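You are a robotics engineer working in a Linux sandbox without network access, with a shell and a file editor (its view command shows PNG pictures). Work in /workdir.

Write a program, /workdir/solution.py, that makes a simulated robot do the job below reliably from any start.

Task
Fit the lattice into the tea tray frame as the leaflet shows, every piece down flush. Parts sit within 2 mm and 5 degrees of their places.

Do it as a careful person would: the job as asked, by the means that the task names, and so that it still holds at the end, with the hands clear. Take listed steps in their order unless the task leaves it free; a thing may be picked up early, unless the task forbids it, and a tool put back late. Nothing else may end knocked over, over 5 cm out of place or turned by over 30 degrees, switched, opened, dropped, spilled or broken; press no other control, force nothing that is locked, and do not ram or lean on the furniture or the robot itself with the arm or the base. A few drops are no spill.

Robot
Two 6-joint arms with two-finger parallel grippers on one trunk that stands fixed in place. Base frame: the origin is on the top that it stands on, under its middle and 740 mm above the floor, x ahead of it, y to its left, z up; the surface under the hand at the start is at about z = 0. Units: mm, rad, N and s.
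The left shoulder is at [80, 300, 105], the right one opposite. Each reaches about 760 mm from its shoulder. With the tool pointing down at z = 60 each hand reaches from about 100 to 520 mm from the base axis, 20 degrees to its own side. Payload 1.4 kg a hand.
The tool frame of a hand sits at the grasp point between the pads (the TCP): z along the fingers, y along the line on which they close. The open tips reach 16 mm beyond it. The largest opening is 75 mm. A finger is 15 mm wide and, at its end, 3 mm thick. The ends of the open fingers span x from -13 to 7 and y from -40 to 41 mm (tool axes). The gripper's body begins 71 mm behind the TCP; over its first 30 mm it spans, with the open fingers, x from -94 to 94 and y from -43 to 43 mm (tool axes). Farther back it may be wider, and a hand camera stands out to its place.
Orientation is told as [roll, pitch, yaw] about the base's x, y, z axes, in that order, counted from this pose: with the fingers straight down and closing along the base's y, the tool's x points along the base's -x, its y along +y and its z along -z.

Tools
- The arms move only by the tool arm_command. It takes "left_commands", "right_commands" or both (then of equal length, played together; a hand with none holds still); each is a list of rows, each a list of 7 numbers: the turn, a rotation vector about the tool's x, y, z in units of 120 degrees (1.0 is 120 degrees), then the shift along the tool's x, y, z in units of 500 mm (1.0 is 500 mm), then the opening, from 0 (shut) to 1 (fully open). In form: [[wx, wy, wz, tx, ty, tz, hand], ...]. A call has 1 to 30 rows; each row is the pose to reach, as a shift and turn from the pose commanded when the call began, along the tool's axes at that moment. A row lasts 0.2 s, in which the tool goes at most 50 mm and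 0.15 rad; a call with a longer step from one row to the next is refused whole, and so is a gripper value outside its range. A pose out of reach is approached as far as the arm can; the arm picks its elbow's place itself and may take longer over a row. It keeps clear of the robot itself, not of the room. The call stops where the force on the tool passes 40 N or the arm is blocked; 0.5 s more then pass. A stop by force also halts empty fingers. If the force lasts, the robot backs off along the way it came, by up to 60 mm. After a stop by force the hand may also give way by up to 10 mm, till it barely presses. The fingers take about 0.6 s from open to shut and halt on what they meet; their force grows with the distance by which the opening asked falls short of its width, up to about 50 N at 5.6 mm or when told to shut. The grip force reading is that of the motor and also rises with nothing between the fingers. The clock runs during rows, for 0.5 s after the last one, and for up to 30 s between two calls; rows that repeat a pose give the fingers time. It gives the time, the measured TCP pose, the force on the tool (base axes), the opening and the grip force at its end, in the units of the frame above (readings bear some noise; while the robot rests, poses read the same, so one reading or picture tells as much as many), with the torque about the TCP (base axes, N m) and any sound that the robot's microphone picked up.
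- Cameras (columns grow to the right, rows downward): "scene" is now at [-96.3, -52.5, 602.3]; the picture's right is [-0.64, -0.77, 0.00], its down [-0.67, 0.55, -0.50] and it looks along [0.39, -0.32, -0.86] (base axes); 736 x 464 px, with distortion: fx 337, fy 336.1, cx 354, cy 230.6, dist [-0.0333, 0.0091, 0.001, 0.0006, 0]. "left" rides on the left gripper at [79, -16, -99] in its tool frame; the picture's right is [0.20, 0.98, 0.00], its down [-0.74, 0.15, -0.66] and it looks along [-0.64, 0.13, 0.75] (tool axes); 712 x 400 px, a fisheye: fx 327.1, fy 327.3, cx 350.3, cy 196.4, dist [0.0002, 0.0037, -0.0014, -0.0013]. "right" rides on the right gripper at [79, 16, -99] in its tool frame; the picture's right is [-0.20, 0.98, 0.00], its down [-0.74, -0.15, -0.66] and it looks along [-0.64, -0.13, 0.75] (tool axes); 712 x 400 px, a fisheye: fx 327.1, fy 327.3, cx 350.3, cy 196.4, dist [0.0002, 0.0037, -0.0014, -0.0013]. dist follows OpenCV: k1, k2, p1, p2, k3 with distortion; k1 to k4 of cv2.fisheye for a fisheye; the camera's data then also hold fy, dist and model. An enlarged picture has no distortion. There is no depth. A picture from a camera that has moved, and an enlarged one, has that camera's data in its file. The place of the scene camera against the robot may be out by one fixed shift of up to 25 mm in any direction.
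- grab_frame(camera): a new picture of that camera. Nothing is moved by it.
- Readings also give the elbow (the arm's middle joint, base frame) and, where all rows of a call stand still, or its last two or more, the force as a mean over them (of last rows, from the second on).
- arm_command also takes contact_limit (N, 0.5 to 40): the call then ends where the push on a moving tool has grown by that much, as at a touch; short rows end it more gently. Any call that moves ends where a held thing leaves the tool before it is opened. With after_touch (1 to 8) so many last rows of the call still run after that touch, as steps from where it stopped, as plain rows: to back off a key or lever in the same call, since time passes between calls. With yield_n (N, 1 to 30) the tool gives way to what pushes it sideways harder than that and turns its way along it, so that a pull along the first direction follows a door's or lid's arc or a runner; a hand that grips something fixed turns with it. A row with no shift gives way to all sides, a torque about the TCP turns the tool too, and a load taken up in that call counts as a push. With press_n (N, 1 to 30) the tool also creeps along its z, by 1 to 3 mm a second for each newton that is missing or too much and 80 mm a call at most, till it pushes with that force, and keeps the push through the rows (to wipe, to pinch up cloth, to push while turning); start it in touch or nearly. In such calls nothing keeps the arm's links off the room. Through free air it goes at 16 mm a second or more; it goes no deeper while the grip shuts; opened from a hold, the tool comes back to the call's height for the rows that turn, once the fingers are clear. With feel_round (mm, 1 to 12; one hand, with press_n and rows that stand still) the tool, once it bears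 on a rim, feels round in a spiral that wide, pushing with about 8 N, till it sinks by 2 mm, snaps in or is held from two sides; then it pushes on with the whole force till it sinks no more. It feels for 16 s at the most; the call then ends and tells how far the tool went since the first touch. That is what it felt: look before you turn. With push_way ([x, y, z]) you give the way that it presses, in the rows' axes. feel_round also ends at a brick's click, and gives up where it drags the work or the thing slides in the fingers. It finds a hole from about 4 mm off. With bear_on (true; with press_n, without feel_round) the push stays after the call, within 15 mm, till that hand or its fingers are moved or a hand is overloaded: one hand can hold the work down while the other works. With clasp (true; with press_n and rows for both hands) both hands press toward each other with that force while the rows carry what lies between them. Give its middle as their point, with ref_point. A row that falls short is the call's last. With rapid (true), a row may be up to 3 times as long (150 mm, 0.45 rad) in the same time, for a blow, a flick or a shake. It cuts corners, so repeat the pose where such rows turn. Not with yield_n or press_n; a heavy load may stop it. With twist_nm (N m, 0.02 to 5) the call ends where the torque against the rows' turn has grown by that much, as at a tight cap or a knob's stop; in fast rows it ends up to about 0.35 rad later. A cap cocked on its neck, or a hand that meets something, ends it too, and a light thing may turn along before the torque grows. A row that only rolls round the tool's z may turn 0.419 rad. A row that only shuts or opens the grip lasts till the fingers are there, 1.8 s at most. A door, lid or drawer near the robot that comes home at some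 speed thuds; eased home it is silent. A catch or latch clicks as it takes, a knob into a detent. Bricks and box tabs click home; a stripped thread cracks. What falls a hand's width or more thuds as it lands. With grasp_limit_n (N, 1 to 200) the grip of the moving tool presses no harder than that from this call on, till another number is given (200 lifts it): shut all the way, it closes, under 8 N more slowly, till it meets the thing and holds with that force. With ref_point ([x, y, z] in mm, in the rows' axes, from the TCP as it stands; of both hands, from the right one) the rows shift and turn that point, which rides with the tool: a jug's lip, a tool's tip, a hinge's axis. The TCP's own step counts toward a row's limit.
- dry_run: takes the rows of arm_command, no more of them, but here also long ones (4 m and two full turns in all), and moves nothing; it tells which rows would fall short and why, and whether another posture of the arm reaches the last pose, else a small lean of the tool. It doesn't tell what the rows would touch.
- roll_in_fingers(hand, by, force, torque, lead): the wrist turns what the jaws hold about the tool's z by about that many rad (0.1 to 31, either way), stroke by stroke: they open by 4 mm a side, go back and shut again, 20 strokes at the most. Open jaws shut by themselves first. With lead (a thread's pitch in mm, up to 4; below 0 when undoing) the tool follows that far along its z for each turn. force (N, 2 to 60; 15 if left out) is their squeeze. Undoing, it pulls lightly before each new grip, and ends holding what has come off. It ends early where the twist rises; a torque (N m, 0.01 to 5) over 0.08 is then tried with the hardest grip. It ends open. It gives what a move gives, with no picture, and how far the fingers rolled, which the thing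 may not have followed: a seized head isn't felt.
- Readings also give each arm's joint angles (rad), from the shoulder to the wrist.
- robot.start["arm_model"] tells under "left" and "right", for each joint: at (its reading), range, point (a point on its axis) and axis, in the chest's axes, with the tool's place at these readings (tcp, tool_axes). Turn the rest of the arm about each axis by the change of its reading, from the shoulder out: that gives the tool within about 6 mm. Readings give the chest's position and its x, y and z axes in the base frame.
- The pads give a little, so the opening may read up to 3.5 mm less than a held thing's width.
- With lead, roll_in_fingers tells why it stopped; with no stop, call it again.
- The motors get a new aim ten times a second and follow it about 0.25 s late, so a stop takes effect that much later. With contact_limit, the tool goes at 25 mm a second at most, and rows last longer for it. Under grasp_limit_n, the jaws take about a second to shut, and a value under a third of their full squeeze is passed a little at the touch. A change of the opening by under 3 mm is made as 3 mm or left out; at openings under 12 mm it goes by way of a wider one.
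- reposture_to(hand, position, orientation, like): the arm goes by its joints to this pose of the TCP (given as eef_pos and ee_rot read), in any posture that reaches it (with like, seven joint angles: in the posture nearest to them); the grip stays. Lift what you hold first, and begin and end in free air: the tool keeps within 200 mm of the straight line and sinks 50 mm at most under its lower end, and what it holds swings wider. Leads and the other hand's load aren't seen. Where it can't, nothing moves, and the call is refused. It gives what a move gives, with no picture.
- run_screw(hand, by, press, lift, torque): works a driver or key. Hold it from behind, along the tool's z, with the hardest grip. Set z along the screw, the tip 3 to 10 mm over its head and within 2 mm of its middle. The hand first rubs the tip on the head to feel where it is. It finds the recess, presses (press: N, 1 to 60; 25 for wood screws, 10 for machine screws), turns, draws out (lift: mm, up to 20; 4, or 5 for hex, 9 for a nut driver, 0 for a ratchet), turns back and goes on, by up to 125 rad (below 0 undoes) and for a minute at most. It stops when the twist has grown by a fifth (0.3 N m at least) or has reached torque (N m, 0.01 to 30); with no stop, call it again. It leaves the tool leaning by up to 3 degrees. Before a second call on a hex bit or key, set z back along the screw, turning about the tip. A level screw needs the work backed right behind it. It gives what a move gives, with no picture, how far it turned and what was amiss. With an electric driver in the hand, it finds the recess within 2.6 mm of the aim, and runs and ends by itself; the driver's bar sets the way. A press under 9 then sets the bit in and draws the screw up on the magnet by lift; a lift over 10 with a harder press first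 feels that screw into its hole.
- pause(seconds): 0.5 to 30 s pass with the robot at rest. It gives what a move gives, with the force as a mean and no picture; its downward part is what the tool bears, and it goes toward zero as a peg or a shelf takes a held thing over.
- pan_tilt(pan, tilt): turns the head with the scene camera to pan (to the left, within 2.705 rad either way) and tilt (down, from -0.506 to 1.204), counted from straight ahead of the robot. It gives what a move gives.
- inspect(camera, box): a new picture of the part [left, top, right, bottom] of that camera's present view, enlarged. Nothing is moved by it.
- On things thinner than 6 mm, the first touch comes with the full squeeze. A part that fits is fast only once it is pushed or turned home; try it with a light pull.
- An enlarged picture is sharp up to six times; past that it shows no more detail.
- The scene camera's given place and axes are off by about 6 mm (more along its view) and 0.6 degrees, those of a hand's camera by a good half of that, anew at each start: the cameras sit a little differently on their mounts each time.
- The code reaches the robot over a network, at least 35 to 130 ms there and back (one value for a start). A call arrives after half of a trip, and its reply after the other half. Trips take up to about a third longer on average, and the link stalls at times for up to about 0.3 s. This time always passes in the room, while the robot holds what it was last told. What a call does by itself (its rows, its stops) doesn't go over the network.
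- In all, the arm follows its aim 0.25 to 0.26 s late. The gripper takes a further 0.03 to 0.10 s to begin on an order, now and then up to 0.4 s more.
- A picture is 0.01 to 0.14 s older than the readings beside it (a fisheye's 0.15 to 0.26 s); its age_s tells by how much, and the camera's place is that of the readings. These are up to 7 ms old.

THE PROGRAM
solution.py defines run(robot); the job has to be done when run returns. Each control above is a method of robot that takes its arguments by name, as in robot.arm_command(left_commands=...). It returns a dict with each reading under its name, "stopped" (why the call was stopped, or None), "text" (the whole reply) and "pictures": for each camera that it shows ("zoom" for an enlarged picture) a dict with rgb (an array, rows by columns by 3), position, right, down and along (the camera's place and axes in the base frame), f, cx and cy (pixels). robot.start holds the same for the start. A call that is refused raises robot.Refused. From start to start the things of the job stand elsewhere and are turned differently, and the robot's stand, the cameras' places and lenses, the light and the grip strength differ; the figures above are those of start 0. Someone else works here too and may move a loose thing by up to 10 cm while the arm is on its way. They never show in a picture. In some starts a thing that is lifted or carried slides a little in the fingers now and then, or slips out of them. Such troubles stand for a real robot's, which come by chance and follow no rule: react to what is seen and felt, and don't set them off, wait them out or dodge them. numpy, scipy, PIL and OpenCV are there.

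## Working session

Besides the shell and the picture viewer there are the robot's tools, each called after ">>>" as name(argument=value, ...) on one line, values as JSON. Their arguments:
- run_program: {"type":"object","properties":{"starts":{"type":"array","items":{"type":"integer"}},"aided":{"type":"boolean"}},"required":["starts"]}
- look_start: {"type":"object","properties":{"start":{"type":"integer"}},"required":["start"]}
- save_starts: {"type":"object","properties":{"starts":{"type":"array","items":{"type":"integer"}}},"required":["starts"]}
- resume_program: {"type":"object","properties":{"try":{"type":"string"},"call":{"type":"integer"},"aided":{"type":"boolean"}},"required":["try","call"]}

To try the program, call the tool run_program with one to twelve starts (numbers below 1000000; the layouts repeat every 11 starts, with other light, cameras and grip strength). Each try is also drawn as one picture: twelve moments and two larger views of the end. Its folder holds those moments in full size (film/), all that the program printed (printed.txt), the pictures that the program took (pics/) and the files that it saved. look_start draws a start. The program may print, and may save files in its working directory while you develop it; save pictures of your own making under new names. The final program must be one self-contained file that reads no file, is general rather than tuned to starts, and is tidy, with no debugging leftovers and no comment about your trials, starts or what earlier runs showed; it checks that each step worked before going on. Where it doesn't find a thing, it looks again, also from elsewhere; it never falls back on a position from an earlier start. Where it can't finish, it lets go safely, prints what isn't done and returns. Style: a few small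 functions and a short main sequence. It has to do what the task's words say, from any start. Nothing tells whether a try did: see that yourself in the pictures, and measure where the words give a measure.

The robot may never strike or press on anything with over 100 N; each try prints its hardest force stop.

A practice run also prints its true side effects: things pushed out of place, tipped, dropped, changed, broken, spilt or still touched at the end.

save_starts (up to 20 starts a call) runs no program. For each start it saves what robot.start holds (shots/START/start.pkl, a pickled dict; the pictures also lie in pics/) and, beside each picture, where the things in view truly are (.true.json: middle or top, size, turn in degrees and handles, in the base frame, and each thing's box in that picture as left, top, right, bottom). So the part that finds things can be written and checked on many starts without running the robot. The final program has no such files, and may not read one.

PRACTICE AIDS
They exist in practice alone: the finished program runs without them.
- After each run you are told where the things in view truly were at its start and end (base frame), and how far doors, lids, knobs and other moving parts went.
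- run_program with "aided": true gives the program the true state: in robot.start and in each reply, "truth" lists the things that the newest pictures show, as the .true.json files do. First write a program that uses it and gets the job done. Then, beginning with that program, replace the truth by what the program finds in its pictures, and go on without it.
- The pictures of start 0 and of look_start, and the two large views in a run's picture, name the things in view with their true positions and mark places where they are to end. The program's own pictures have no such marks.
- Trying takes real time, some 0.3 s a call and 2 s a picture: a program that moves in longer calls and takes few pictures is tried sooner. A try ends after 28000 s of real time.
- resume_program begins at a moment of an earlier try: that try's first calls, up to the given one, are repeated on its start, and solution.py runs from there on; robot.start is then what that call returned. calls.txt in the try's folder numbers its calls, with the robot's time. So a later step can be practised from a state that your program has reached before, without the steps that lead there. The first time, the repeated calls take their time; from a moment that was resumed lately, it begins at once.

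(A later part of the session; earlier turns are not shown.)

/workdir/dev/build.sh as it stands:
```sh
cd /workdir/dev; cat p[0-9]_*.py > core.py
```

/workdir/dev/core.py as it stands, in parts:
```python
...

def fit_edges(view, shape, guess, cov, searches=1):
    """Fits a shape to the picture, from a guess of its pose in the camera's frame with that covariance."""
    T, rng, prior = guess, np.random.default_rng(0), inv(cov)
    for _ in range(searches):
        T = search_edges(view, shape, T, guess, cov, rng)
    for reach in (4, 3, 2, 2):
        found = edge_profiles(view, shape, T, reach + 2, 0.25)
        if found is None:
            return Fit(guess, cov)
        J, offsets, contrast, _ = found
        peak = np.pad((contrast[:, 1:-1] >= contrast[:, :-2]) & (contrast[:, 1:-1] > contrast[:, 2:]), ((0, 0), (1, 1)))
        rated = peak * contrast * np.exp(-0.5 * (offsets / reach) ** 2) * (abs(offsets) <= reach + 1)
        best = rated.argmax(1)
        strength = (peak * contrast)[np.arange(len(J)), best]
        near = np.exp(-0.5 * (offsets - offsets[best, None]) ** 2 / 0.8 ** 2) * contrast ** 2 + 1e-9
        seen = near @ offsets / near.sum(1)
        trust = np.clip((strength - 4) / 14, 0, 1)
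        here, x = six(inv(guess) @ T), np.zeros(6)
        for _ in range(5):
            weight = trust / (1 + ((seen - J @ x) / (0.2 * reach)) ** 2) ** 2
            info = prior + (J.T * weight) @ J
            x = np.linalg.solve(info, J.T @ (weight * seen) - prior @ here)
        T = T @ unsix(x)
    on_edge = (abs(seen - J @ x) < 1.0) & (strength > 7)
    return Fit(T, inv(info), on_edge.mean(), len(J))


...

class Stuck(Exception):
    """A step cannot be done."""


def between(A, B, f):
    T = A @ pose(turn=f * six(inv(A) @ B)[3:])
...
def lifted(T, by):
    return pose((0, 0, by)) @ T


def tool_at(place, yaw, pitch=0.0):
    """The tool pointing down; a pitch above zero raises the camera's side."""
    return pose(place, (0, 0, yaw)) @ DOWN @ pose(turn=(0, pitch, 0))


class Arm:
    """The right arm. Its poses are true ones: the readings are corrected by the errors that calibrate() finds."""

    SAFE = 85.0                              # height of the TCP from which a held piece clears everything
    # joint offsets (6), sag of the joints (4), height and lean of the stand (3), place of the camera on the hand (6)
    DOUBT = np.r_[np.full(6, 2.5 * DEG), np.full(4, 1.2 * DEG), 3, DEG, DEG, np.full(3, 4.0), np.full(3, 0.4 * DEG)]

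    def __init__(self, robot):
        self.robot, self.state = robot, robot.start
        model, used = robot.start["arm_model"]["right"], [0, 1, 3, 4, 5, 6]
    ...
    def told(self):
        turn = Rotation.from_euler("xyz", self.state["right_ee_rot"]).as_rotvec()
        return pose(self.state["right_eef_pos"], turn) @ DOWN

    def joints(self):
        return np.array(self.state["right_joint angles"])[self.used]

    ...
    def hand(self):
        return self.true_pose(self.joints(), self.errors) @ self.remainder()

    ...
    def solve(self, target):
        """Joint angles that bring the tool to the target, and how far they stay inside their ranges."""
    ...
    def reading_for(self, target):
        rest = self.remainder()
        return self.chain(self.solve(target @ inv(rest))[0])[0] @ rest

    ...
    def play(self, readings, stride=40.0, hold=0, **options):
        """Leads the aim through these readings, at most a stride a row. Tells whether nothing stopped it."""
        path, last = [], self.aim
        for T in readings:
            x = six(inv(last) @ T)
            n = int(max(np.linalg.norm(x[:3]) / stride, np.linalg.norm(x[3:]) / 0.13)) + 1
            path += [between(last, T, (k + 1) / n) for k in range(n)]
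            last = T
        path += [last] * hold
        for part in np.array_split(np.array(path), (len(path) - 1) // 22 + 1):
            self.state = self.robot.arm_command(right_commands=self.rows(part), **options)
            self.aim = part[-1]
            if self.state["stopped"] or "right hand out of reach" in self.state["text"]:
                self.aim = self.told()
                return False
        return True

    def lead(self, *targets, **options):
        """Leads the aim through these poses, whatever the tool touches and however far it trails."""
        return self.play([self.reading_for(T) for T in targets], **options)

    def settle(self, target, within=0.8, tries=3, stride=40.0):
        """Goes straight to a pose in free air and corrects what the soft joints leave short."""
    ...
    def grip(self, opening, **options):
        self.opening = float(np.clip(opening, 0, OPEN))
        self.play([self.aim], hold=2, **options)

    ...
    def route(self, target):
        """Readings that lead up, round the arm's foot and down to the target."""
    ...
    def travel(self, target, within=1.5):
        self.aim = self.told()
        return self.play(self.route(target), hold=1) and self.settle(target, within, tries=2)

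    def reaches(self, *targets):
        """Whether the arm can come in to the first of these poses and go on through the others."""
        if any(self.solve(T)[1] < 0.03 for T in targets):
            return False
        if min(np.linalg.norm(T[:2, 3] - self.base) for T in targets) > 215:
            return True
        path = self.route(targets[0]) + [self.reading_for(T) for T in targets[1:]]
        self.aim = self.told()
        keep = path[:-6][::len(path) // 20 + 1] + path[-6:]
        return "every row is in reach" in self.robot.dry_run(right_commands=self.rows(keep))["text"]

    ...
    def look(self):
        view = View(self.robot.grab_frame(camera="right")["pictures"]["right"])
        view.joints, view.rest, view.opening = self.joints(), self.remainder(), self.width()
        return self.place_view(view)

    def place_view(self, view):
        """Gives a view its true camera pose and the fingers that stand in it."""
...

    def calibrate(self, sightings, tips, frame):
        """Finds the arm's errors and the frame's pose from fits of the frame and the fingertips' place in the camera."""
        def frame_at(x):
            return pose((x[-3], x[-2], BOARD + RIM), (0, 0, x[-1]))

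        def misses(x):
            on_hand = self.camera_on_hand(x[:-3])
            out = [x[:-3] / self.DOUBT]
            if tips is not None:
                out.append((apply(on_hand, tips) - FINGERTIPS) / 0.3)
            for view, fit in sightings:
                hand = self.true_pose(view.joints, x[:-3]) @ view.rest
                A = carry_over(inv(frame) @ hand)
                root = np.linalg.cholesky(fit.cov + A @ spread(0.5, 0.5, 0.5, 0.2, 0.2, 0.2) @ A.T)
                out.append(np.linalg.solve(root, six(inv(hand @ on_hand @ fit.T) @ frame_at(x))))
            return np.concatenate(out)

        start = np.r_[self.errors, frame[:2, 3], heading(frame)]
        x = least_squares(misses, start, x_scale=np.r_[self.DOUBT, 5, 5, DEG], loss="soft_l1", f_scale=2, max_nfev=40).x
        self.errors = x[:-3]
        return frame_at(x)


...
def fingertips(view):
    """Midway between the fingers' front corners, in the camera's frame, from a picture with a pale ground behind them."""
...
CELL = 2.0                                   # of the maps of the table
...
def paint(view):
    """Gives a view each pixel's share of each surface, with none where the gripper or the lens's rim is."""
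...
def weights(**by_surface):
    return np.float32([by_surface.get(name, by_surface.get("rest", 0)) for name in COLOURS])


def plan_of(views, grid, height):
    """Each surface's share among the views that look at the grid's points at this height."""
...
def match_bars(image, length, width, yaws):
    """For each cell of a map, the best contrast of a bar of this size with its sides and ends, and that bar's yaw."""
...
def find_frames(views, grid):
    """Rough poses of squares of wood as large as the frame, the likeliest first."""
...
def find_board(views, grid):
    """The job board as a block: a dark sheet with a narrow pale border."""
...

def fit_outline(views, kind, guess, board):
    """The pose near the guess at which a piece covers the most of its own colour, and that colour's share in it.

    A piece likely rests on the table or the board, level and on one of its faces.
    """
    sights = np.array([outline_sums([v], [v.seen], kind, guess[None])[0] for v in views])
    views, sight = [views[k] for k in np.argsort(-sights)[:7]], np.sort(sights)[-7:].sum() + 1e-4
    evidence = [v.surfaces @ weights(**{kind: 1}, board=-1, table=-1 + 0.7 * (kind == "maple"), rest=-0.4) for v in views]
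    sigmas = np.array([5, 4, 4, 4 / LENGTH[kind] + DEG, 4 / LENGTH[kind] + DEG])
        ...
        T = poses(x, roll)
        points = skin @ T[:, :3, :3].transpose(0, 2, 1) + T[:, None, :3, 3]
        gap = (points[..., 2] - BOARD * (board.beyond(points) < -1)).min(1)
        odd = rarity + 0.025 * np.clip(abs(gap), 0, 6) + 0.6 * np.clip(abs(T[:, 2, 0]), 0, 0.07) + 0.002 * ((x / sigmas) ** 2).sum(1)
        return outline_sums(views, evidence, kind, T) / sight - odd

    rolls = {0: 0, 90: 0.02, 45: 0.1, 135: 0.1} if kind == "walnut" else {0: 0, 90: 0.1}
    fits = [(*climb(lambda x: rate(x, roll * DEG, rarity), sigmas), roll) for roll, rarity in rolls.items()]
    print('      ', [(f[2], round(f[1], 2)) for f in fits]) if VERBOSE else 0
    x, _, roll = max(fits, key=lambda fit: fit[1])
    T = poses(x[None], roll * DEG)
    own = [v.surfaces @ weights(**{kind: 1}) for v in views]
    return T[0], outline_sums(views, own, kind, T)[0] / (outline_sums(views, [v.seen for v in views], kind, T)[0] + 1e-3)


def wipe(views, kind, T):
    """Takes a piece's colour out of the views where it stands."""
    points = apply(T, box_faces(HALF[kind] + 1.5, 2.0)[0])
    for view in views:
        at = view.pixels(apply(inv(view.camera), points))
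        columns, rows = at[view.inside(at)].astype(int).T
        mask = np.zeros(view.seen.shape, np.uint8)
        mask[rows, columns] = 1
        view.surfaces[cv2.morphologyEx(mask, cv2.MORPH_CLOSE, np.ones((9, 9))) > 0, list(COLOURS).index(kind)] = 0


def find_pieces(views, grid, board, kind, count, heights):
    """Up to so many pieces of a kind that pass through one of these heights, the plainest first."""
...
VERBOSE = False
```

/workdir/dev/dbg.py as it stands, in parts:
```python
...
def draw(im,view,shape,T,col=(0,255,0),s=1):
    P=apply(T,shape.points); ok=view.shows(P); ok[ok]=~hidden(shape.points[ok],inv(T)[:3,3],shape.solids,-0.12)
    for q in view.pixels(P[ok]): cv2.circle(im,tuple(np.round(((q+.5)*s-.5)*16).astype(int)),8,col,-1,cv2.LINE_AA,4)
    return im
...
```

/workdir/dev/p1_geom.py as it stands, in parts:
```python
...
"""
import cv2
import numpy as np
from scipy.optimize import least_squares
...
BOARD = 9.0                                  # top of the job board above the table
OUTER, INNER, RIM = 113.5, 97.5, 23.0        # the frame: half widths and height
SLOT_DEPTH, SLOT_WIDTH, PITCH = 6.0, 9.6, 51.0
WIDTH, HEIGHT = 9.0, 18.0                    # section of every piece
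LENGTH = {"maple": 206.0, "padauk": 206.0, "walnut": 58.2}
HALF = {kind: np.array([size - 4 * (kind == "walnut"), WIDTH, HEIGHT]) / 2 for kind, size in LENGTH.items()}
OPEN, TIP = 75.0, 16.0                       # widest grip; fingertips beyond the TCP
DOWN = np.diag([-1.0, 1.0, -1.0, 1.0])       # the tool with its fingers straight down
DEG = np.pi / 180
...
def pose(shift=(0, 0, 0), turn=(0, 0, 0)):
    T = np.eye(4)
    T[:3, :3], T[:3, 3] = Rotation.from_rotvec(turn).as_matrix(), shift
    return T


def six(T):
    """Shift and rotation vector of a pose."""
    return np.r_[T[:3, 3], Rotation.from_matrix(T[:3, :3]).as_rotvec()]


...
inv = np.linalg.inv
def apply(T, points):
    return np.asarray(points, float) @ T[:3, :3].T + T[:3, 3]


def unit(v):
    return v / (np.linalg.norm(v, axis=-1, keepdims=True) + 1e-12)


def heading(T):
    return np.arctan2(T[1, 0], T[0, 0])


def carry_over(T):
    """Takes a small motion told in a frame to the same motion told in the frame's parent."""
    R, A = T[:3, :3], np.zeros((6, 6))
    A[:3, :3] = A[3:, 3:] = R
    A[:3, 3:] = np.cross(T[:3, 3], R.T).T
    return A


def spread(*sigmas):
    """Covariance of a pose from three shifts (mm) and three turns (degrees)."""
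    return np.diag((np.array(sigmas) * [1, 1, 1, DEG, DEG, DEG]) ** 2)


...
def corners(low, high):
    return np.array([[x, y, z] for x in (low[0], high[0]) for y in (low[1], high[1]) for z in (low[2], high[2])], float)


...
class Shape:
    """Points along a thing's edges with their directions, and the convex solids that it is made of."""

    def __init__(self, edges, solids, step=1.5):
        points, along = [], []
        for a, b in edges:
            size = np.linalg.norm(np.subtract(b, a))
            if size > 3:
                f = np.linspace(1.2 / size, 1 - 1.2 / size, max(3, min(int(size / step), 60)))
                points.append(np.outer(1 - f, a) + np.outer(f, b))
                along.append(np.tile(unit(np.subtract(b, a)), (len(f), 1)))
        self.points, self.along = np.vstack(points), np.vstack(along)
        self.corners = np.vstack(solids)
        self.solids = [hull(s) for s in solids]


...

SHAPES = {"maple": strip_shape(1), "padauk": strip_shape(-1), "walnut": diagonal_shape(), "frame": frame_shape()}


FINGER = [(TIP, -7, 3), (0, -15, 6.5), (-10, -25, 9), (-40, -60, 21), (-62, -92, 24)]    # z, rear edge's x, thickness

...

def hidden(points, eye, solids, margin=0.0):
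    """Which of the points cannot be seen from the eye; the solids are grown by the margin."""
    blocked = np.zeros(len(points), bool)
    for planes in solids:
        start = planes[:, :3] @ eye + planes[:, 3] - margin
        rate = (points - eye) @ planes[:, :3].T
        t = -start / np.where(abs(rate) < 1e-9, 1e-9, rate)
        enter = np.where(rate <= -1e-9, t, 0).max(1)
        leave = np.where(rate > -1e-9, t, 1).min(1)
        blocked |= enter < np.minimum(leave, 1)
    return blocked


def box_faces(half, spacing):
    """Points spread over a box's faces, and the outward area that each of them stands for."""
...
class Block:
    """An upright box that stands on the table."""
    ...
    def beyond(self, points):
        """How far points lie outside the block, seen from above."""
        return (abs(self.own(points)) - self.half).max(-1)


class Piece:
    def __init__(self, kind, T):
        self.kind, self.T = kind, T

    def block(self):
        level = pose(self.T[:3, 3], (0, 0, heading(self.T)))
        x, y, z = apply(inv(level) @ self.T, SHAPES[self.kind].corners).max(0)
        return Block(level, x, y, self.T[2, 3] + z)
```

```bash
cd /workdir && python - <<'EOF'
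p='/workdir/dev/p4_find.py'; s=open(p).read()
s=s[:s.index('def wipe')]+'''def find_pieces(views, grid, board, kind, count, seated):
    """Up to so many pieces of a kind, the plainest first, apart from those at the seated poses."""
    heights, yaws = (9, 23, 38), np.arange(0, np.pi, 7 / LENGTH[kind])
    maps = [match_bars(plan_of(views, grid, z) @ weights(**{kind: 1}), LENGTH[kind], WIDTH + 2, yaws) for z in heights]
    contrast, yaws = np.array(maps).transpose(1, 0, 2, 3)
    contrast *= np.where(abs(board.own(grid)[..., 1]) > board.half[1] + 45, 0.5, 1)
    found = []

    def strike(T, reach):
        contrast[(Block(T, LENGTH[kind] / 2, 0, 0).beyond(grid) < reach) & (abs(np.sin(yaws - heading(T))) < 0.3)] = 0

    for T in seated:
        strike(T, 16)
    for _ in range(count + 12):
        if len(found) == count or contrast.max() < 0.27:
            break
        at = np.unravel_index(contrast.argmax(), contrast.shape)
        guess = pose((*grid[at[1:]], heights[at[0]]), (0, 0, yaws[at]))
        T, share = fit_outline(views, kind, guess, board)
        apart = [abs(apply(inv(T), S[:3, 3]) / (HALF[kind] + 3)).max() for S in seated + [p.T for p in found]]
        if share > 0.55 and min(apart, default=2) > 1:
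            found.append(Piece(kind, T, views))
        strike(guess, 11)
    return found
'''
s=s.replace("""    print('      ', [(f[2], round(f[1], 2)) for f in fits]) if VERBOSE else 0\n""","")
open(p,'w').write(s)
p='/workdir/dev/p1_geom.py'; s=open(p).read()
s=s[:s.index('class Piece')]+'''class Piece:
    """A piece that is not fitted yet, with the views that show it where it is."""

    def __init__(self, kind, T, views=()):
        self.kind, self.T, self.views = kind, T, list(views)

    def unrolled(self):
        """Its pose turned about its length till z is as high as can be, and its width and height in that pose."""
        across = unit(np.cross((0, 0, 1), self.T[:3, 0]))
        T = self.T.copy()
        T[:3, 1], T[:3, 2] = across, np.cross(T[:3, 0], across)
        return (T, *np.ptp(apply(inv(T) @ self.T, SHAPES[self.kind].corners), axis=0)[1:])

    def upright(self):
        return abs(self.T[2, 1]) < 0.3

    def block(self):
        level = pose(self.T[:3, 3], (0, 0, heading(self.T)))
        x, y, z = apply(inv(level) @ self.T, SHAPES[self.kind].corners).max(0)
        return Block(level, x, y, self.T[2, 3] + z)
'''
s=s.replace('import cv2\n','from itertools import product\n\nimport cv2\n') if 'itertools' not in s else s
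if 'def gripper_skin' not in s:
    s=s.replace('def hidden(','''def gripper_skin(opening):
    """Points on those faces of the gripper and its camera that may touch something, in the tool's frame."""
    z = np.array([16, 14, 12, 9, 6, 3, 0, -4, -8, -14, -20, -28, -36, -45, -54, -62])
    rear, thick = (np.interp(-z, [-cut[0] for cut in FINGER], [cut[k] for cut in FINGER]) for k in (1, 2))
    fingers = [np.c_[rear + f * (6 - z / 16 - rear), side * (opening / 2 + outer * thick), z]
               for f, side, outer in product(np.linspace(0, 1, 5), (-1, 1), (0, 1))]
    body = list(product(np.linspace(-94, 12, 9), np.linspace(-46, 46, 9), [-66]))
    return np.vstack(fingers + [body, corners((62, 0, -114), (94, 32, -84))])


def hidden(''')
open(p,'w').write(s)
p='/workdir/dev/p3_arm.py'; s=open(p).read()
s=s.replace('''class Stuck(Exception):
    """A step cannot be done."""


''','')
s=s.replace('''        if min(np.linalg.norm(T[:2, 3] - self.base) for T in targets) > 215:
            return True
        path = self.route(targets[0]) + [self.reading_for(T) for T in targets[1:]]
''','''        if min(np.linalg.norm(T[:2, 3] - self.base) for T in targets) > 260:
            return True
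        nearer = pose((*unit(self.base - targets[-1][:2, 3]) * 4, 0)) @ targets[-1]
        path = self.route(targets[0]) + [self.reading_for(T) for T in (*targets[1:], nearer)]
''')
open(p,'w').write(s)
EOF
cat > dev/p5_plan.py <<'EOF'


# ---------------------------------------------------------------- where the hand can go

class Bench:
    """What stands on the table: the board, the frame with the pieces seated in it, and the loose pieces."""

    def __init__(self, foot):
        self.foot, self.board, self.frame = foot, None, None
        self.seated, self.loose = [], []     # (kind, place in the frame); pieces

    def poses(self, *kinds):
        return [self.frame @ place for kind, place in self.seated if kind in kinds]

    def frame_shape(self):
        return frame_shape([place for kind, place in self.seated if kind != "walnut"])

    def in_frame(self, piece):
        return Block(self.frame, OUTER, OUTER, 0).beyond(piece.T[:3, 3]) < 0

    def things(self, but=None):
        """Blocks for the frame and the pieces."""
        top, wall = self.frame[2, 3], pose(((OUTER + INNER) / 2, 0, 0))
        return ([Block(self.frame, OUTER, OUTER, top - HEIGHT)]
                + [Block(self.frame @ pose(turn=(0, 0, k * np.pi / 2)) @ wall, (OUTER - INNER) / 2, OUTER, top) for k in range(4)]
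                + [Block(self.frame @ place, *HALF[kind][:2], top) for kind, place in self.seated]
                + [piece.block() for piece in self.loose if piece is not but])

    def blocks(self, piece):
        """All that the hand must miss at this piece. Other people's things may lie behind the board and past its ends."""
        (x, y), board = self.board.half, self.board.T
        fences = [Block(board @ pose((x + 225, 0, 0)), 200, 2 * y, 60), Block(board @ pose((x + 275, 0, 0)), 200, 2 * y, 400),
                  Block(board @ pose((0, y + 245, 0)), 2 * x, 200, 35), Block(board @ pose((0, -y - 245, 0)), 2 * x, 200, 35)]
        blocks = ([self.board, Block(pose((*self.foot, 0)), 40, 108, 8)] + self.things(piece)
                  + [fence for fence in fences if fence.beyond(piece.T[:3, 3]) > 12])
        return [block for block in blocks if block.beyond(piece.T[:3, 3]) < 220]


def room(points, blocks):
    """How far the points could move sideways before they meet a block; below zero if they are in one or in the table."""
    if points[:, 2].min() < 0.3:
        return -1.0
    return min(block.beyond(points[points[:, 2] < block.top + 0.3]).min(initial=50) for block in blocks)


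def pointing(T, turn, shift, pitch, roll=0):
    """The tool with its fingertips at a place in T, pointing against T's z but for a pitch and a roll in degrees."""
    return T @ pose(turn=(0, 0, turn)) @ pose(shift, (roll * DEG, 0, 0)) @ DOWN @ pose(turn=(0, pitch * DEG, 0)) @ pose((0, 0, -TIP))


class Grasp:
    """A way to set the fingers at a piece: about its sides, about its ends, or behind it to shove it along."""

    def __init__(self, way, tool, opening, gap, cost, shove=np.zeros(3)):
        self.way, self.tool, self.opening, self.gap, self.cost, self.shove = way, tool, opening, gap, cost, shove

    def rate(self, blocks):
        """Adds to the cost what tightness is worth, and tells whether the hand has room at all."""
        points = apply(self.tool, gripper_skin(self.opening))
        free = min(self.gap, *(room(points + f * self.shove, blocks) for f in np.linspace(0, 1, 1 + 6 * self.shove.any())))
        self.cost += 20 / max(free, 0.1)
        return free > 1

    def hover(self, piece):
        """A pose above it from which the camera has the piece before the open fingers."""
        back = self.tool @ pose((-20, 0, 0))
        return lifted(back, max(piece.block().top + 22, 46) - apply(back, gripper_skin(OPEN))[:, 2].min())


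def side_grasps(piece):
    """Groups of grasps about a piece's sides; those of a group differ only in depth and opening."""
    T, width, height = piece.unrolled()
    strip, upright = piece.kind != "walnut", piece.upright()
    offsets = {25.5: 0, -25.5: 2, 76.5: 20, -76.5: 20} if strip else {0: 0, 14: 14, -14: 14}
    depths = {10: 0, 7: 3} if upright else {height - 2: 0, height - 4: 3}
    for turn, pitch, roll, offset in product((0, np.pi), (0, 15, -15, 30, -30), (0,) if strip else (0, 15, -15), offsets):
        cost = 20 * (not upright) + offsets[offset] + (pitch / 15) ** 2 * (8 if strip else 4) + abs(roll) / 2.5
        yield [Grasp("sides", pointing(T, turn, (-offset, 0, height / 2 - depth), pitch, roll), width + 2 * gap, gap, cost + depths[depth])
               for depth, gap in product(depths, (9, 6, 4, 2.5))]


def end_grasps(piece):
    """Grasps about a diagonal's ends. From the steepest, a turn of the hand stands a lying one up."""
    T, _, height = piece.unrolled()
    for turn, pitch in product((np.pi / 2, -np.pi / 2), (39, 0, 15, -15, 30, -30)):
        cost = 0 if pitch == 39 and not piece.upright() else 24 + abs(pitch) / 5
        tool = pointing(T, turn, (1.5 * (pitch == 39), 0, 0), pitch)
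        lowest = apply(inv(T) @ tool, gripper_skin(OPEN))[:, 2].min()
        yield [Grasp("ends", pose(T[:3, 2] * (rise - height / 2 - lowest)) @ tool, LENGTH["walnut"] + 2 * gap, gap, cost + rise)
               for rise, gap in product((1.2, 2.4), (8, 5))]


def shoves(piece, foot):
    """Ways to shove a diagonal that cannot be grasped 60 mm along its length, best away from the arm's foot."""
    T, _, height = piece.unrolled()
    for turn, way, pitch, roll in product((0, np.pi), (1, -1), (0, 15, -15, 30), (0, 15, -15)):
        along = way * np.cos(turn) * T[:3, 0]
        cost = 100 + abs(pitch) / 5 + abs(roll) / 5 - 15 * along[:2] @ unit(T[:2, 3] - foot)
        yield [Grasp("shove", pointing(T, turn, (-way * (LENGTH["walnut"] / 2 + 20), 0, rise - height / 2), pitch, roll), 4, 6, cost + rise, 70 * along)
               for rise in (2.5, 4.5)]


def plan_grasp(arm, bench, piece):
    """The cheapest grasp that has room and is in reach, or None."""
    groups, blocks = list(side_grasps(piece)), bench.blocks(piece)
    if piece.kind == "walnut":
        groups += [*end_grasps(piece), *shoves(piece, bench.foot)]
    groups = [[grasp for grasp in group if grasp.rate(blocks)] for group in groups]
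    for grasp in sorted((min(group, key=lambda g: g.cost) for group in groups if group), key=lambda g: g.cost):
        path = [pose(f * grasp.shove) @ grasp.tool for f in ((0, 0.5, 1) if grasp.way == "shove" else (0,))]
        if arm.reaches(grasp.hover(piece), lifted(grasp.tool, 30), *path):
            return grasp
    return None


def plan_rest(arm, bench, held):
    """The tool's pose that sets the held piece on a free part of the board: upright if the hand can turn so far."""
    pitches = np.arange(-45, 42) * DEG
    ups = abs(np.array([(tool_at((0, 0, 0), 0, pitch) @ held.T)[2, 1:3] for pitch in pitches]))
    face = int(ups[:, 1].max() > np.cos(16 * DEG))
    pitch = pitches[(ups[:, face] - 1e-4 * abs(pitches)).argmax()]
    own = tool_at((0, 0, 0), 0, pitch) @ held.T
    height = BOARD + own[2, 3] - apply(own, SHAPES[held.kind].corners)[:, 2].min()
    spots = apply(bench.board.T, [(x, y, height) for x, y in product(*[np.arange(70 - h, h - 69, 20) for h in bench.board.half])])
    free = np.min([block.beyond(spots) for block in bench.things()] + [130 - 0 * spots[:, 0]], axis=0)
    worth = free - abs(np.linalg.norm(spots[:, :2] - bench.foot, axis=1) - 330) / 4
    for spot, turn, flip in product(spots[np.argsort(-worth)[:40]], np.array([0, 30, -30, 60, -60, 90]) * DEG, (0, np.pi)):
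        out = spot[:2] - bench.foot
        tool = tool_at((0, 0, 0), np.arctan2(out[1], out[0]) + turn + flip - heading(own), pitch)
        tool = pose(spot - (tool @ held.T)[:3, 3]) @ tool
        piece = Piece(held.kind, tool @ held.T)
        blocks, skin = bench.blocks(piece)[1:], apply(piece.T, box_faces(HALF[held.kind], 6)[0])
        if (bench.board.beyond(skin).max() < -5 and room(skin, blocks) > 18
                and room(lifted(tool, 3)[:3, 3] + gripper_skin(OPEN) @ tool[:3, :3].T, blocks) > 8 and arm.reaches(lifted(tool, 25), tool)):
            return tool
    return None
EOF
cat > dev/p6_job.py <<'EOF'


# ---------------------------------------------------------------- the job

class Lost(Exception):
    """Something is not where it was thought to be."""


class Job:
    def __init__(self, robot):
        self.arm = Arm(robot)
        self.bench = Bench(self.arm.base)
        self.held = None                     # the piece in the fingers, its pose told in the tool's frame
        self.surveys = 0
        self.grid = self.arm.base + np.stack(np.meshgrid(np.arange(-60, 480, CELL), np.arange(-500, 480, CELL)), -1)


def places():
    """The leaflet's steps in their order: each piece's kind and its pose in the frame."""
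    z = -HEIGHT / 2
    steps = [("maple", pose((k * PITCH, 0, z), (0, 0, np.pi / 2))) for k in (1, 0, -1)]
    steps += [("padauk", pose((0, k * PITCH, z))) for k in (1, 0, -1)]
    for far, (x, y) in product((1, -1), ((1.5, 0.5), (1.5, -0.5), (0.5, 1.5), (0.5, -1.5))):
        steps.append(("walnut", pose((far * x * PITCH, y * PITCH, z), (0, 0, -far * np.sign(y) * np.pi / 4))))
    return steps


def move(job, target, within=3.0):
    """Travels to a pose; nothing should stop the arm, and a held piece should come along."""
    arrived = job.arm.travel(target, within)
    check_hold(job)
    if not arrived:
        raise Lost("the arm was stopped on its way")


def check_hold(job):
    if job.held and job.arm.width() < 4:
        job.held = None
        raise Lost("the piece has left the fingers")


def fit_frame(view, shape, frame, sigmas, searches=1):
    """Fits the frame in a view; the doubt is about the hand's pose."""
    A = carry_over(inv(frame) @ view.camera @ view.hand)
    return fit_edges(view, shape, inv(view.camera) @ frame, A @ spread(*sigmas) @ A.T, searches)


def sightings(views, shape, frame, sigmas, searches):
    fits = [(view, fit_frame(view, shape, frame, sigmas, searches)) for view in views]
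    return [(view, fit) for view, fit in fits if fit.share > 0.88 and fit.count > 150]


def sweep(job):
    """Views of all the table before the arm, from other places each time."""
    arm, views = job.arm, []
    radius, offset = ((250, 0), (290, 10), (225, -10))[job.surveys % 3]
    job.surveys += 1
    for side, bearings in ((90, range(-75, 51, 25)), (-90, range(70, -56, -25))):
        for bearing in (np.array(bearings) + offset) * DEG:
            arm.travel(tool_at((*arm.base + radius * np.array([np.cos(bearing), np.sin(bearing)]), 150), bearing + side * DEG), 10)
            view = arm.look()
            if job.held:
                view.covers.append((view.hand @ job.held.T, SHAPES[job.held.kind].solids, 4))
            views.append(paint(view))
    return views


def calibrate(job, views):
    """Finds the frame, and from how it shows in far and near views, the errors of the arm and its camera."""
    arm, shape = job.arm, SHAPES["frame"]
    for frame in find_frames(views, job.grid):
        seen = sightings(views, shape, frame, (6, 6, 5, 2.5, 2.5, 3), 2)
        if len(seen) >= 3:
            break
    else:
        raise Lost("the frame is not to be seen")
    tips = [tip for tip in map(fingertips, views) if tip is not None]
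    frame, views = arm.calibrate(seen, np.median(tips, 0) if tips else None, frame), list(views)
    for yaw, pitch in ((-1.5, 0), (0, 0.4), (0, -0.4), (1.5, 0)):
        arm.travel(tool_at(frame[:3, 3] + (0, 0, 65), yaw, pitch), 5)
        views.append(arm.look())
    tips = [tip for tip in map(fingertips, views) if tip is not None]
    seen = sightings([arm.place_view(view) for view in views], shape, frame, (3, 3, 3, 1, 1, 1), 1)
    if len(seen) < 6:
        raise Lost("the frame is not seen clearly")
    job.bench.frame = arm.calibrate(seen, np.median(tips, 0) if tips else None, frame)
    for view in views:
        arm.place_view(view)


def follow_frame(job, views):
    """Finds the frame again, turned by as little as may be."""
    bench = job.bench
    for frame in (bench.frame, *find_frames(views, job.grid)):
        quarters = round((heading(bench.frame) - heading(frame)) / (np.pi / 2))
        seen = sightings(views, bench.frame_shape(), frame @ pose(turn=(0, 0, quarters * np.pi / 2)), (3, 3, 2, 0.7, 0.7, 1.5), 1)
        if len(seen) >= 2:
            view, fit = max(seen, key=lambda sighting: sighting[1].count)
            bench.frame = pose((*(view.camera @ fit.T)[:2, 3], BOARD + RIM), (0, 0, heading(view.camera @ fit.T)))
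            return
    raise Lost("the frame is not to be seen")


def survey(job):
    """Looks at the whole table: finds the frame, the board and the pieces that are still to be fitted."""
    bench = job.bench
    if not job.held:
        job.arm.grip(max(job.arm.width(), 0) + 6)
        job.arm.lead(lifted(job.arm.hand(), np.clip(Arm.SAFE - job.arm.hand()[2, 3], 0, None)), stride=15)
        job.arm.opening = OPEN
    views = sweep(job)
    if bench.frame is None:
        calibrate(job, views)
    else:
        follow_frame(job, views)
    bench.board, bench.loose = bench.board or find_board(views, job.grid), []
    for kind in LENGTH:
        count = sum(k == kind for k, _ in places()) - len(bench.poses(kind)) - bool(job.held and job.held.kind == kind)
        bench.loose += find_pieces(views, job.grid, bench.board, kind, count, bench.poses(kind)) if count else []
    bench.loose.sort(key=lambda piece: (not bench.in_frame(piece), not piece.upright(), bench.board.beyond(piece.T[:3, 3]) > -20))


def see_piece(job, piece):
    """Finds a loose piece again from close by."""
    view = paint(job.arm.look())
    T, share = fit_outline([view], piece.kind, piece.T, job.bench.board)
    if share < 0.55:
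        raise Lost(f"a {piece.kind} piece is not where it was")
    if np.linalg.norm((T - piece.T)[:2, 3]) > 9 or abs(np.sin(heading(T) - heading(piece.T))) > 0.3:
        piece.views = []
    piece.views.append(view)
    piece.T = fit_outline(piece.views, piece.kind, T, job.bench.board)[0] if piece.views[1:] else T


def approach(job, kind):
    """Goes above a loose piece of the kind, and returns it with a grasp that is planned from close by."""
    for piece in [piece for piece in job.bench.loose if piece.kind == kind]:
        grasp = plan_grasp(job.arm, job.bench, piece)
        for last in (False, False, True):
            if grasp is None:
                break
            job.arm.opening, before = OPEN, grasp
            move(job, grasp.hover(piece))
            see_piece(job, piece)
            grasp = plan_grasp(job.arm, job.bench, piece)
            if grasp and (last or (abs(six(inv(before.tool) @ grasp.tool)) < (20, 20, 20, 0.3, 0.3, 0.3)).all()):
                return piece, grasp
    raise Lost(f"no {kind} piece can be grasped")


def as_held(hand, piece, way, width):
    """A piece's pose in the tool's frame once the fingers have squared it up."""
    T = inv(hand) @ (piece.T if way == "ends" else piece.unrolled()[0])
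    if way == "ends":
        along = np.array([0.0, 1.0, 0.0])
        up = unit(T[:3, 2] * (1, 0, 1))
    else:
        along = unit(T[:3, 0] * (1, 0, 1)) * -np.sign(T[0, 0])
        up = np.cross(along, (0, 1, 0)) if width < 13 else np.array([0.0, 1.0, 0.0])
    T[:3] = np.c_[along, np.cross(up, along), up, T[:3, 3] * (1, 0, 1)]
    return Piece(piece.kind, T)


def pick(job, kind):
    """Takes a loose piece of the kind, or shoves one to where it can be taken."""
    arm = job.arm
    piece, grasp = approach(job, kind)
    arm.opening = grasp.opening
    above = piece.block().top + 4 - apply(grasp.tool, gripper_skin(grasp.opening))[:, 2].min()
    move(job, lifted(grasp.tool, above + 12))
    arm.settle(lifted(grasp.tool, above), 1.0, 2)
    arm.settle(grasp.tool, 0.8, 2, stride=8)
    job.bench.loose.remove(piece)
    if grasp.way == "shove":
        arm.lead(pose(grasp.shove) @ grasp.tool, stride=5, hold=1)
        pushed = (arm.hand() - grasp.tool)[:3, 3] @ unit(grasp.shove) - 14
        job.bench.loose.insert(0, Piece(kind, pose(unit(grasp.shove) * pushed) @ piece.T))
        arm.lead(pose(0.85 * grasp.shove + (0, 0, 25)) @ grasp.tool, stride=10)
        return
    arm.grip(0)
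    low, high = (50, 60) if grasp.way == "ends" else (5, 21)
    if not low < arm.width() < high:
        raise Lost(f"the fingers have missed a {kind} piece")
    job.held = as_held(arm.hand(), piece, grasp.way, arm.width())
    arm.aim = arm.told()
    arm.lead(lifted(arm.hand(), 30), stride=8)
    check_hold(job)


def ready(held):
    """Whether a piece is held upright, level and near its middle, as fitting it needs."""
    x = abs(six(DOWN @ held.T))
    most = (45, 2, 20, 0.1, 0.13, 0.1) if held.kind != "walnut" else (6, 2, 20, 0.1, 0.3, 0.1)
    return (x < most).all()


def see_held(job, view):
    """Measures how the piece lies in the fingers, and marks what it hides."""
    held, shape = job.held, SHAPES[job.held.kind]
    for sigmas, searches in (((3, 0.7, 1.5, 0.7, 1.5, 0.5), 1), ((9, 1, 4, 1, 7, 1), 2)):
        fit = fit_edges(view, shape, view.hand @ held.T, spread(*sigmas), searches)
        if fit.share > 0.62:
            held.T = inv(view.hand) @ fit.T
            view.covers.append((fit.T, shape.solids, 1.5))
            return True
    return False


def see_frame(job, view):
    """Measures where the frame stands, as seen from the hand's present pose."""
    for sigmas, searches in (((2, 2, 2, 0.7, 0.7, 0.7), 1), ((6, 6, 2, 0.7, 0.7, 3), 2)):
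        fit = fit_frame(view, job.bench.frame_shape(), job.bench.frame, sigmas, searches)
        if fit.share > 0.7:
            job.bench.frame = view.camera @ fit.T
            return
    raise Lost("the frame is not where it was")


def release(job, opening):
    job.held = None
    job.arm.grip(opening)
    job.arm.aim = job.arm.told()
    job.arm.lead(lifted(job.arm.hand(), 30), stride=10)


def set_down(job):
    """Sets the held piece on the board, to take it again in a better grip."""
    arm, held = job.arm, job.held
    tool = plan_rest(arm, job.bench, held)
    if tool is None:
        raise Lost("there is no room to set a piece down")
    move(job, lifted(tool, 25))
    arm.settle(lifted(tool, 5), 1.0, 2, stride=10)
    arm.aim = arm.told()
    arm.lead(lifted(tool, -4), stride=3)
    check_hold(job)
    job.bench.loose.insert(0, Piece(held.kind, arm.hand() @ held.T))
    release(job, arm.width() + 14)


def over(job, place, height):
    """The tool's pose that has the held piece's bottom so high above the frame's top at its place."""
    return job.bench.frame @ lifted(place, HEIGHT + height) @ inv(job.held.T)


def misfit(job, place):
    """How the held piece lies from its place, in the place's axes."""
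    return six(inv(job.bench.frame @ place) @ job.arm.hand() @ job.held.T)


def line_up(job, place):
    """Brings the held piece just above its place in small steps down, so that the joints never turn back."""
    arm = job.arm
    move(job, over(job, place, 15))
    for heights in ((12, 9, 7), (5.2, 3.6, 2.2)):
        view = arm.look()
        if not (see_held(job, view) and ready(job.held)):
            return False
        see_frame(job, view)
        for height in heights:
            arm.settle(over(job, place, height), 0, 1, stride=3)
        check_hold(job)
    arm.aim = arm.told()
    return True


def drop_strip(job, place):
    """Rests the strip on the frame and sweeps it sideways with loose fingers, so that it falls into its slots."""
    arm = job.arm
    arm.lead(over(job, place, -2), stride=2)
    tool = over(job, place, 0)
    tool[2, 3] = job.bench.frame[2, 3] + TIP + 2.5
    job.held = None
    arm.grip(WIDTH + 3.5)
    arm.lead(tool, stride=3)
    arm.lead(*[tool @ pose((0, y, 0)) for y in (4.5, -4.5, 5.5, -5.5, 0)], stride=2)
    release(job, 22)
    return True


def sink_diagonal(job, place):
    """Lowers the diagonal into its cell. If it stands on the lattice instead, it stays in the fingers."""
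    arm = job.arm
    arm.lead(over(job, place, -8), stride=3)
    check_hold(job)
    if misfit(job, place)[2] > HEIGHT - 3:
        arm.lead(over(job, place, 20), stride=8)
        return False
    arm.lead(over(job, place, -HEIGHT - 2), stride=3, hold=1)
    release(job, WIDTH + 5)
    return True


def insert(job, place):
    """Puts the held piece into its place. Tells whether it was let go there."""
    arm = job.arm
    ways = [place @ pose(turn=(0, 0, turn)) for turn in (0, np.pi)] if ready(job.held) else []
    ways.sort(key=lambda way: -arm.solve(over(job, way, 0))[1])
    way = next((way for way in ways if arm.reaches(over(job, way, 15), over(job, way, -HEIGHT))), None)
    if way is None or not line_up(job, way):
        set_down(job)
        return False
    return (sink_diagonal if job.held.kind == "walnut" else drop_strip)(job, way)


def measure_seat(job, kind, place):
    """Looks at a place from the side. Returns the piece as seen there and how far its ends stand proud, or None."""
    arm, bench = job.arm, job.bench
    ahead = 0 if kind != "walnut" else -15
    spots = [pointing(bench.frame @ place, turn, (-ahead, side, HEIGHT / 2 + 32), 0) for side, turn in product((48, -80), (0, np.pi))]
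    spots.sort(key=lambda T: abs(arm.solve(T)[0][5] - arm.joints()[5]) > 1.5)
    arm.opening = 0
    move(job, next((T for T in spots if arm.reaches(T)), spots[0]), 5)
    view = arm.look()
    see_frame(job, view)
    seat = inv(view.camera) @ bench.frame @ place
    tilt = 57.3 / LENGTH[kind]
    fit = fit_edges(view, TOPS[kind], seat, spread(1, 0.35, 5, 1, 8 * tilt, 0.5 * tilt), 1)
    ends = apply(inv(seat) @ fit.T, [(-HALF[kind][0], 0, 0), (HALF[kind][0], 0, 0)])[:, 2]
    if fit.share < 0.6:
        return Piece(kind, bench.frame @ lifted(place, HEIGHT / 2), [paint(view)]), None
    return Piece(kind, view.camera @ fit.T, [paint(view)]), ends


def press(job, kind, place):
    """Presses a piece down with the shut fingertips."""
    arm = job.arm
    for offset in (-PITCH, PITCH) if kind == "padauk" else (0,):
        spots = [pointing(job.bench.frame @ place @ pose((offset, 0, 0)), turn, (0, 0, HEIGHT / 2), 0) for turn in (0, np.pi)]
        tool = max(spots, key=lambda T: arm.solve(T)[1])
        move(job, lifted(tool, 18), 1.0)
        arm.aim = arm.told()
        arm.lead(lifted(tool, -10), stride=3, hold=2)
        arm.lead(lifted(tool, 18), stride=8)


def is_seated(job, kind, place):
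    """Checks that a piece lies flush, and presses it if it is in but proud. If not, it counts as loose again."""
    for last in (False, False, True):
        piece, ends = measure_seat(job, kind, place)
        if ends is not None and abs(ends).max() < 1.3:
            return True
        if last or ends is None or ends.max() > 13:
            job.bench.loose.insert(0, piece)
            return False
        press(job, kind, place)


def fit_piece(job, kind, place):
    """Fills one place of the lattice, looking at the whole table again whenever something is amiss."""
    lost = job.bench.board is None
    for _ in range(16):
        try:
            if lost:
                survey(job)
                lost = False
            if not job.held:
                pick(job, kind)
            if job.held and insert(job, place) and is_seated(job, kind, place):
                job.bench.seated.append((kind, place))
                return True
        except Lost as trouble:
            print(f"Looking again: {trouble}.")
            lost = True
    return False


def withdraw(job):
    """Sets down what is still held and takes the hand up and away from the frame."""
    arm = job.arm
    try:
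        if job.held:
            set_down(job)
    except Lost as trouble:
        print(f"A piece could not be set down: {trouble}.")
    arm.travel(tool_at((*arm.base + (180, -230), 140), -0.9), 10)


def run(robot):
    job, steps = Job(robot), places()
    for number, (kind, place) in enumerate(steps):
        if not fit_piece(job, kind, place):
            print("Not fitted:", ", ".join(kind for kind, _ in steps[number:]))
            break
    else:
        print("All pieces are fitted and flush.")
    withdraw(job)
EOF
python - <<'EOF'
p='/workdir/dev/p1_geom.py'; s=open(p).read()
if 'TOPS' not in s:
    s=s.replace('''    def __init__(self, edges, solids, step=1.5):
        points, along = [], []
''','''    def __init__(self, edges, solids, step=1.5):
        self.edges, points, along = edges, [], []
''')
    s=s.replace('''"frame": frame_shape()}
''','''"frame": frame_shape()}
TOPS = {kind: Shape([(a, b) for a, b in SHAPES[kind].edges if min(a[2], b[2]) > HEIGHT / 2 - 1.1], [SHAPES[kind].corners])
        for kind in LENGTH}
''')
open(p,'w').write(s)
EOF
cat > dev/trace.py <<'EOF'
"""dev wrapper: logs and draws what core does"""
import sys,time,traceback,builtins; sys.path.insert(0,'/workdir/dev')
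import core; from dbg import *
S=dict(n=0,job=None,t0=time.time())
def log(*a):
    t=S['job'].arm.state['t'] if S['job'] else 0
    print(f'{t:6.1f}',*[np.round(x,2) if isinstance(x,(np.ndarray,float,np.floating)) else x for x in a],flush=True)
def tr(T):
    b=S['job'].bench
    return S.get('off',np.eye(4))@T
def P(T):
    T=tr(T); return f"({T[0,3]:.0f},{T[1,3]:.0f},{T[2,3]:.0f} yaw{heading(T)/DEG:.0f} p{np.degrees(np.arcsin(T[2,0])):.0f} r{np.degrees(np.arctan2(T[2,1],T[2,2])):.0f})"
def wrap(name,after=None,before=None,obj=core):
    f=getattr(obj,name)
    def g(*a,**k):
        if before: before(*a,**k)
        r=f(*a,**k)
        if after: after(r,*a,**k)
        return r
    setattr(obj,name,g)
def save(view,items,tag):
    im=bgr(view,1.5)
    for sh,T in items:
        cov=view.covers; view.covers=cov[:2]; draw(im,view,sh,T,s=1.5); view.covers=cov
    cv2.imwrite(f"d{S['n']:03d}_{tag}.jpg",im); S['n']+=1; return S['n']-1
def truth(kind=None):
    return [t for t in S.get('truth',[]) if kind is None or t['name'].startswith(kind)]
def near(kind,T):
    U=truth(kind)
    if not U: return ''
    u=min(U,key=lambda u:np.linalg.norm(np.subtract(u['centre'],tr(T)[:3,3]))); return f"TRUE {np.array(u['centre']).astype(int)} yaw{u['yaw']:.0f} tilt{u['tilt']}"
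def install():
    sys.stdout=open('out.txt','w')
    J=core.Job.__init__
    def init(self,robot):
        J(self,robot); S['job']=self
        g=robot.grab_frame
        class R:
            def __getattr__(s,k): return getattr(robot,k)
            def grab_frame(s,**k):
                r=g(**k); S['truth']=r.get('truth',[]); return r
            def arm_command(s,**k):
                r=robot.arm_command(**k)
                if r['stopped'] or 'out of reach' in r['text'] or r.get('sound'): log('  STOP',r['stopped'],r['text'][:260].replace('\n',' | '))
                elif 'thud' in r['text'] or 'heard' in r['text']: log('  SOUND',r['text'][-200:].replace('\n',' | '))
                return r
            def dry_run(s,**k):
                S['dry']=S.get('dry',0)+1; return robot.dry_run(**k)
        self.arm.robot=R()
    core.Job.__init__=init
    def cal(r,job,views):
        S['off']=pose((320,-300,32))@inv(job.bench.frame); log('cal',job.bench.frame[:3,3],job.arm.errors[:10]/DEG,job.arm.errors[13:16])
    wrap('calibrate',cal)
    wrap('sightings',lambda r,v,*a:log(' sightings',len(r),'of',len(v)))
    wrap('survey',lambda r,job:log('survey',*[p.kind[0]+P(p.T) for p in job.bench.loose],'frame',P(job.bench.frame)))
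    def fe(r,view,shape,guess,cov,searches=1): S.setdefault('fits',[]).append((view,shape,r)); S['fits']=S['fits'][-4:]
    wrap('fit_edges',fe)
    def fo(r,views,kind,*a): S['fo']=(views[-1],r); S['fo1']=r if len(views)==1 else S.get('fo1')
    wrap('fit_outline',fo)
    sp=core.see_piece
    def see_piece(job,piece):
        b=piece.T
        try: sp(job,piece)
        finally:
            v,r=S['fo']; n=save(v,[(SHAPES[piece.kind],inv(v.camera)@piece.T)],'piece'); log(' see',n,piece.kind,P(b),'->',P(S['fo1'][0]),round(float(S['fo1'][1]),2),'->',P(piece.T),near(piece.kind,piece.T))
    core.see_piece=see_piece
    def pg(g,arm,bench,piece):
        if g is None: log(' plan NONE',P(piece.T),'dry',S.pop('dry',0))
        else: log(' plan',g.way,'tool',P(g.tool@DOWN),'open',round(g.opening,1),'cost',round(g.cost,1),'dry',S.pop('dry',0))
    wrap('plan_grasp',pg)
    wrap('as_held',lambda r,hand,piece,way,w:log(' held w',w,deg(six(DOWN@r.T))))
    wrap('plan_rest',lambda r,arm,bench,held:log(' rest',None if r is None else P(r@DOWN)+' piece '+P(r@held.T)))
    def sh(r,job,view):
        f=S['fits'][-1][2]; S['hs']=(round(f.share,2),f.count)
        if not r or not ready(job.held): log(' held?',r,S['hs'],deg(six(DOWN@inv(view.hand)@f.T)),save(view,[(SHAPES[job.held.kind],f.T)],'held'))
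    wrap('see_held',sh)
    sf=core.see_frame
    def see_frame(job,view):
        try: sf(job,view)
        finally:
            _,shp,f=S['fits'][-1]; S['fs']=(round(f.share,2),f.count)
            if job.held:
                n=save(view,[(shp,f.T),(SHAPES[job.held.kind],view.hand@job.held.T)],'hover'); log(' hover',n,'err',deg(misfit(job,S['way'])),'held',deg(six(DOWN@job.held.T)),S['hs'],S['fs'])
            elif f.share<=.7: log(' frame?',save(view,[(shp,f.T)],'frame'),S['fs'])
    core.see_frame=see_frame
    wrap('line_up',lambda r,job,place:r and log(' lined',deg(misfit(job,place))),lambda job,place:S.update(way=place))
    wrap('sink_diagonal',lambda r,job,place:r or log(' ON LATTICE'))
    def ms(r,job,kind,place):
        v,shp,f=S['fits'][-1]; log(' seat',save(v,[(shp,f.T)],'seat'),'ends',r[1],(round(f.share,2),f.count),S['fs'],near(kind,job.bench.frame@place))
    wrap('measure_seat',ms)
    wrap('press',None,lambda *a:log(' PRESS'))
    wrap('fit_piece',lambda r,job,kind,place:log('DONE' if r else 'FAILED',kind,len(job.bench.seated),'real',round(time.time()-S['t0'])))
def run(robot):
    install()
    try: core.run(robot)
    except Exception: traceback.print_exc(file=sys.stdout)
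    sys.stdout.flush()
EOF
mv dev/trace.py dev/tracer.py
cat > solution.py <<'EOF'
import sys; sys.path.insert(0,'/workdir/dev')
from tracer import run
EOF
sh dev/build.sh; cd dev; python -c "import tracer"; python -m pyflakes core.py 2>&1 | head; wc -l core.py
```

```text
python3.13: No module named pyflakes
1301 core.py
```

>>> run_program(starts=[3], aided=true)

```text
start 3: the program ran to its end; ended at 1003 s after 513 calls; force stops 0; side effects: none; picture: runs/017_start3/film.png
truly, at the start (base frame, mm): tea tray frame middle [320.0, -300.0, 21.0], turned -90.0 degrees; maple lattice strip middle [360.0, 40.0, 18.0], turned -178.0 degrees; maple lattice strip middle [280.0, -5.0, 18.0], turned 0.0 degrees; maple lattice strip middle [280.0, -50.0, 18.0], turned 0.0 degrees; padauk lattice strip middle [280.0, -550.0, 18.0], turned 0.0 degrees; padauk lattice strip middle [280.0, -595.0, 18.0], turned 0.0 degrees; padauk lattice strip middle [280.0, -640.0, 18.0], turned 0.0 degrees; walnut diagonal middle [91.0, -83.0, 9.0], turned 132.0 degrees; walnut diagonal middle [205.0, -505.0, 18.0], turned 0.0 degrees; walnut diagonal middle [169.0, -469.0, 18.0], turned 179.0 degrees; walnut diagonal middle [295.0, -95.0, 18.0], turned 0.0 degrees; walnut diagonal middle [295.0, -140.0, 18.0], turned 0.0 degrees; walnut diagonal middle [287.0, -684.0, 18.0], turned 12.0 degrees; walnut diagonal middle [295.0, -460.0, 18.0], turned 0.0 degrees; mdf backing board middle [430.0, 250.0, 9.0], turned -90.0 degrees; lattice tray job board middle [320.0, -300.0, 5.0], turned -90.0 degrees
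truly, at the end (base frame, mm): tea tray frame middle [320.0, -300.0, 21.0], turned -90.0 degrees; maple lattice strip middle [360.0, 40.0, 18.0], turned -178.0 degrees; maple lattice strip middle [280.0, -5.0, 18.0], turned 0.0 degrees; maple lattice strip middle [280.0, -50.0, 18.0], turned 0.0 degrees; padauk lattice strip middle [280.0, -550.0, 18.0], turned 0.0 degrees; padauk lattice strip middle [280.0, -595.0, 18.0], turned 0.0 degrees; padauk lattice strip middle [280.0, -640.0, 18.0], turned 0.0 degrees; walnut diagonal middle [91.0, -83.0, 9.0], turned 132.0 degrees; walnut diagonal middle [160.0, -406.0, 17.0], turned -161.0 degrees; walnut diagonal middle [205.0, -505.0, 18.0], turned 0.0 degrees; walnut diagonal middle [169.0, -469.0, 18.0], turned 179.0 degrees; walnut diagonal middle [295.0, -95.0, 18.0], turned 0.0 degrees; walnut diagonal middle [295.0, -140.0, 18.0], turned 0.0 degrees; walnut diagonal middle [287.0, -684.0, 18.0], turned 12.0 degrees; walnut diagonal middle [295.0, -460.0, 18.0], turned 0.0 degrees; mdf backing board middle [430.0, 250.0, 9.0], turned -90.0 degrees
```

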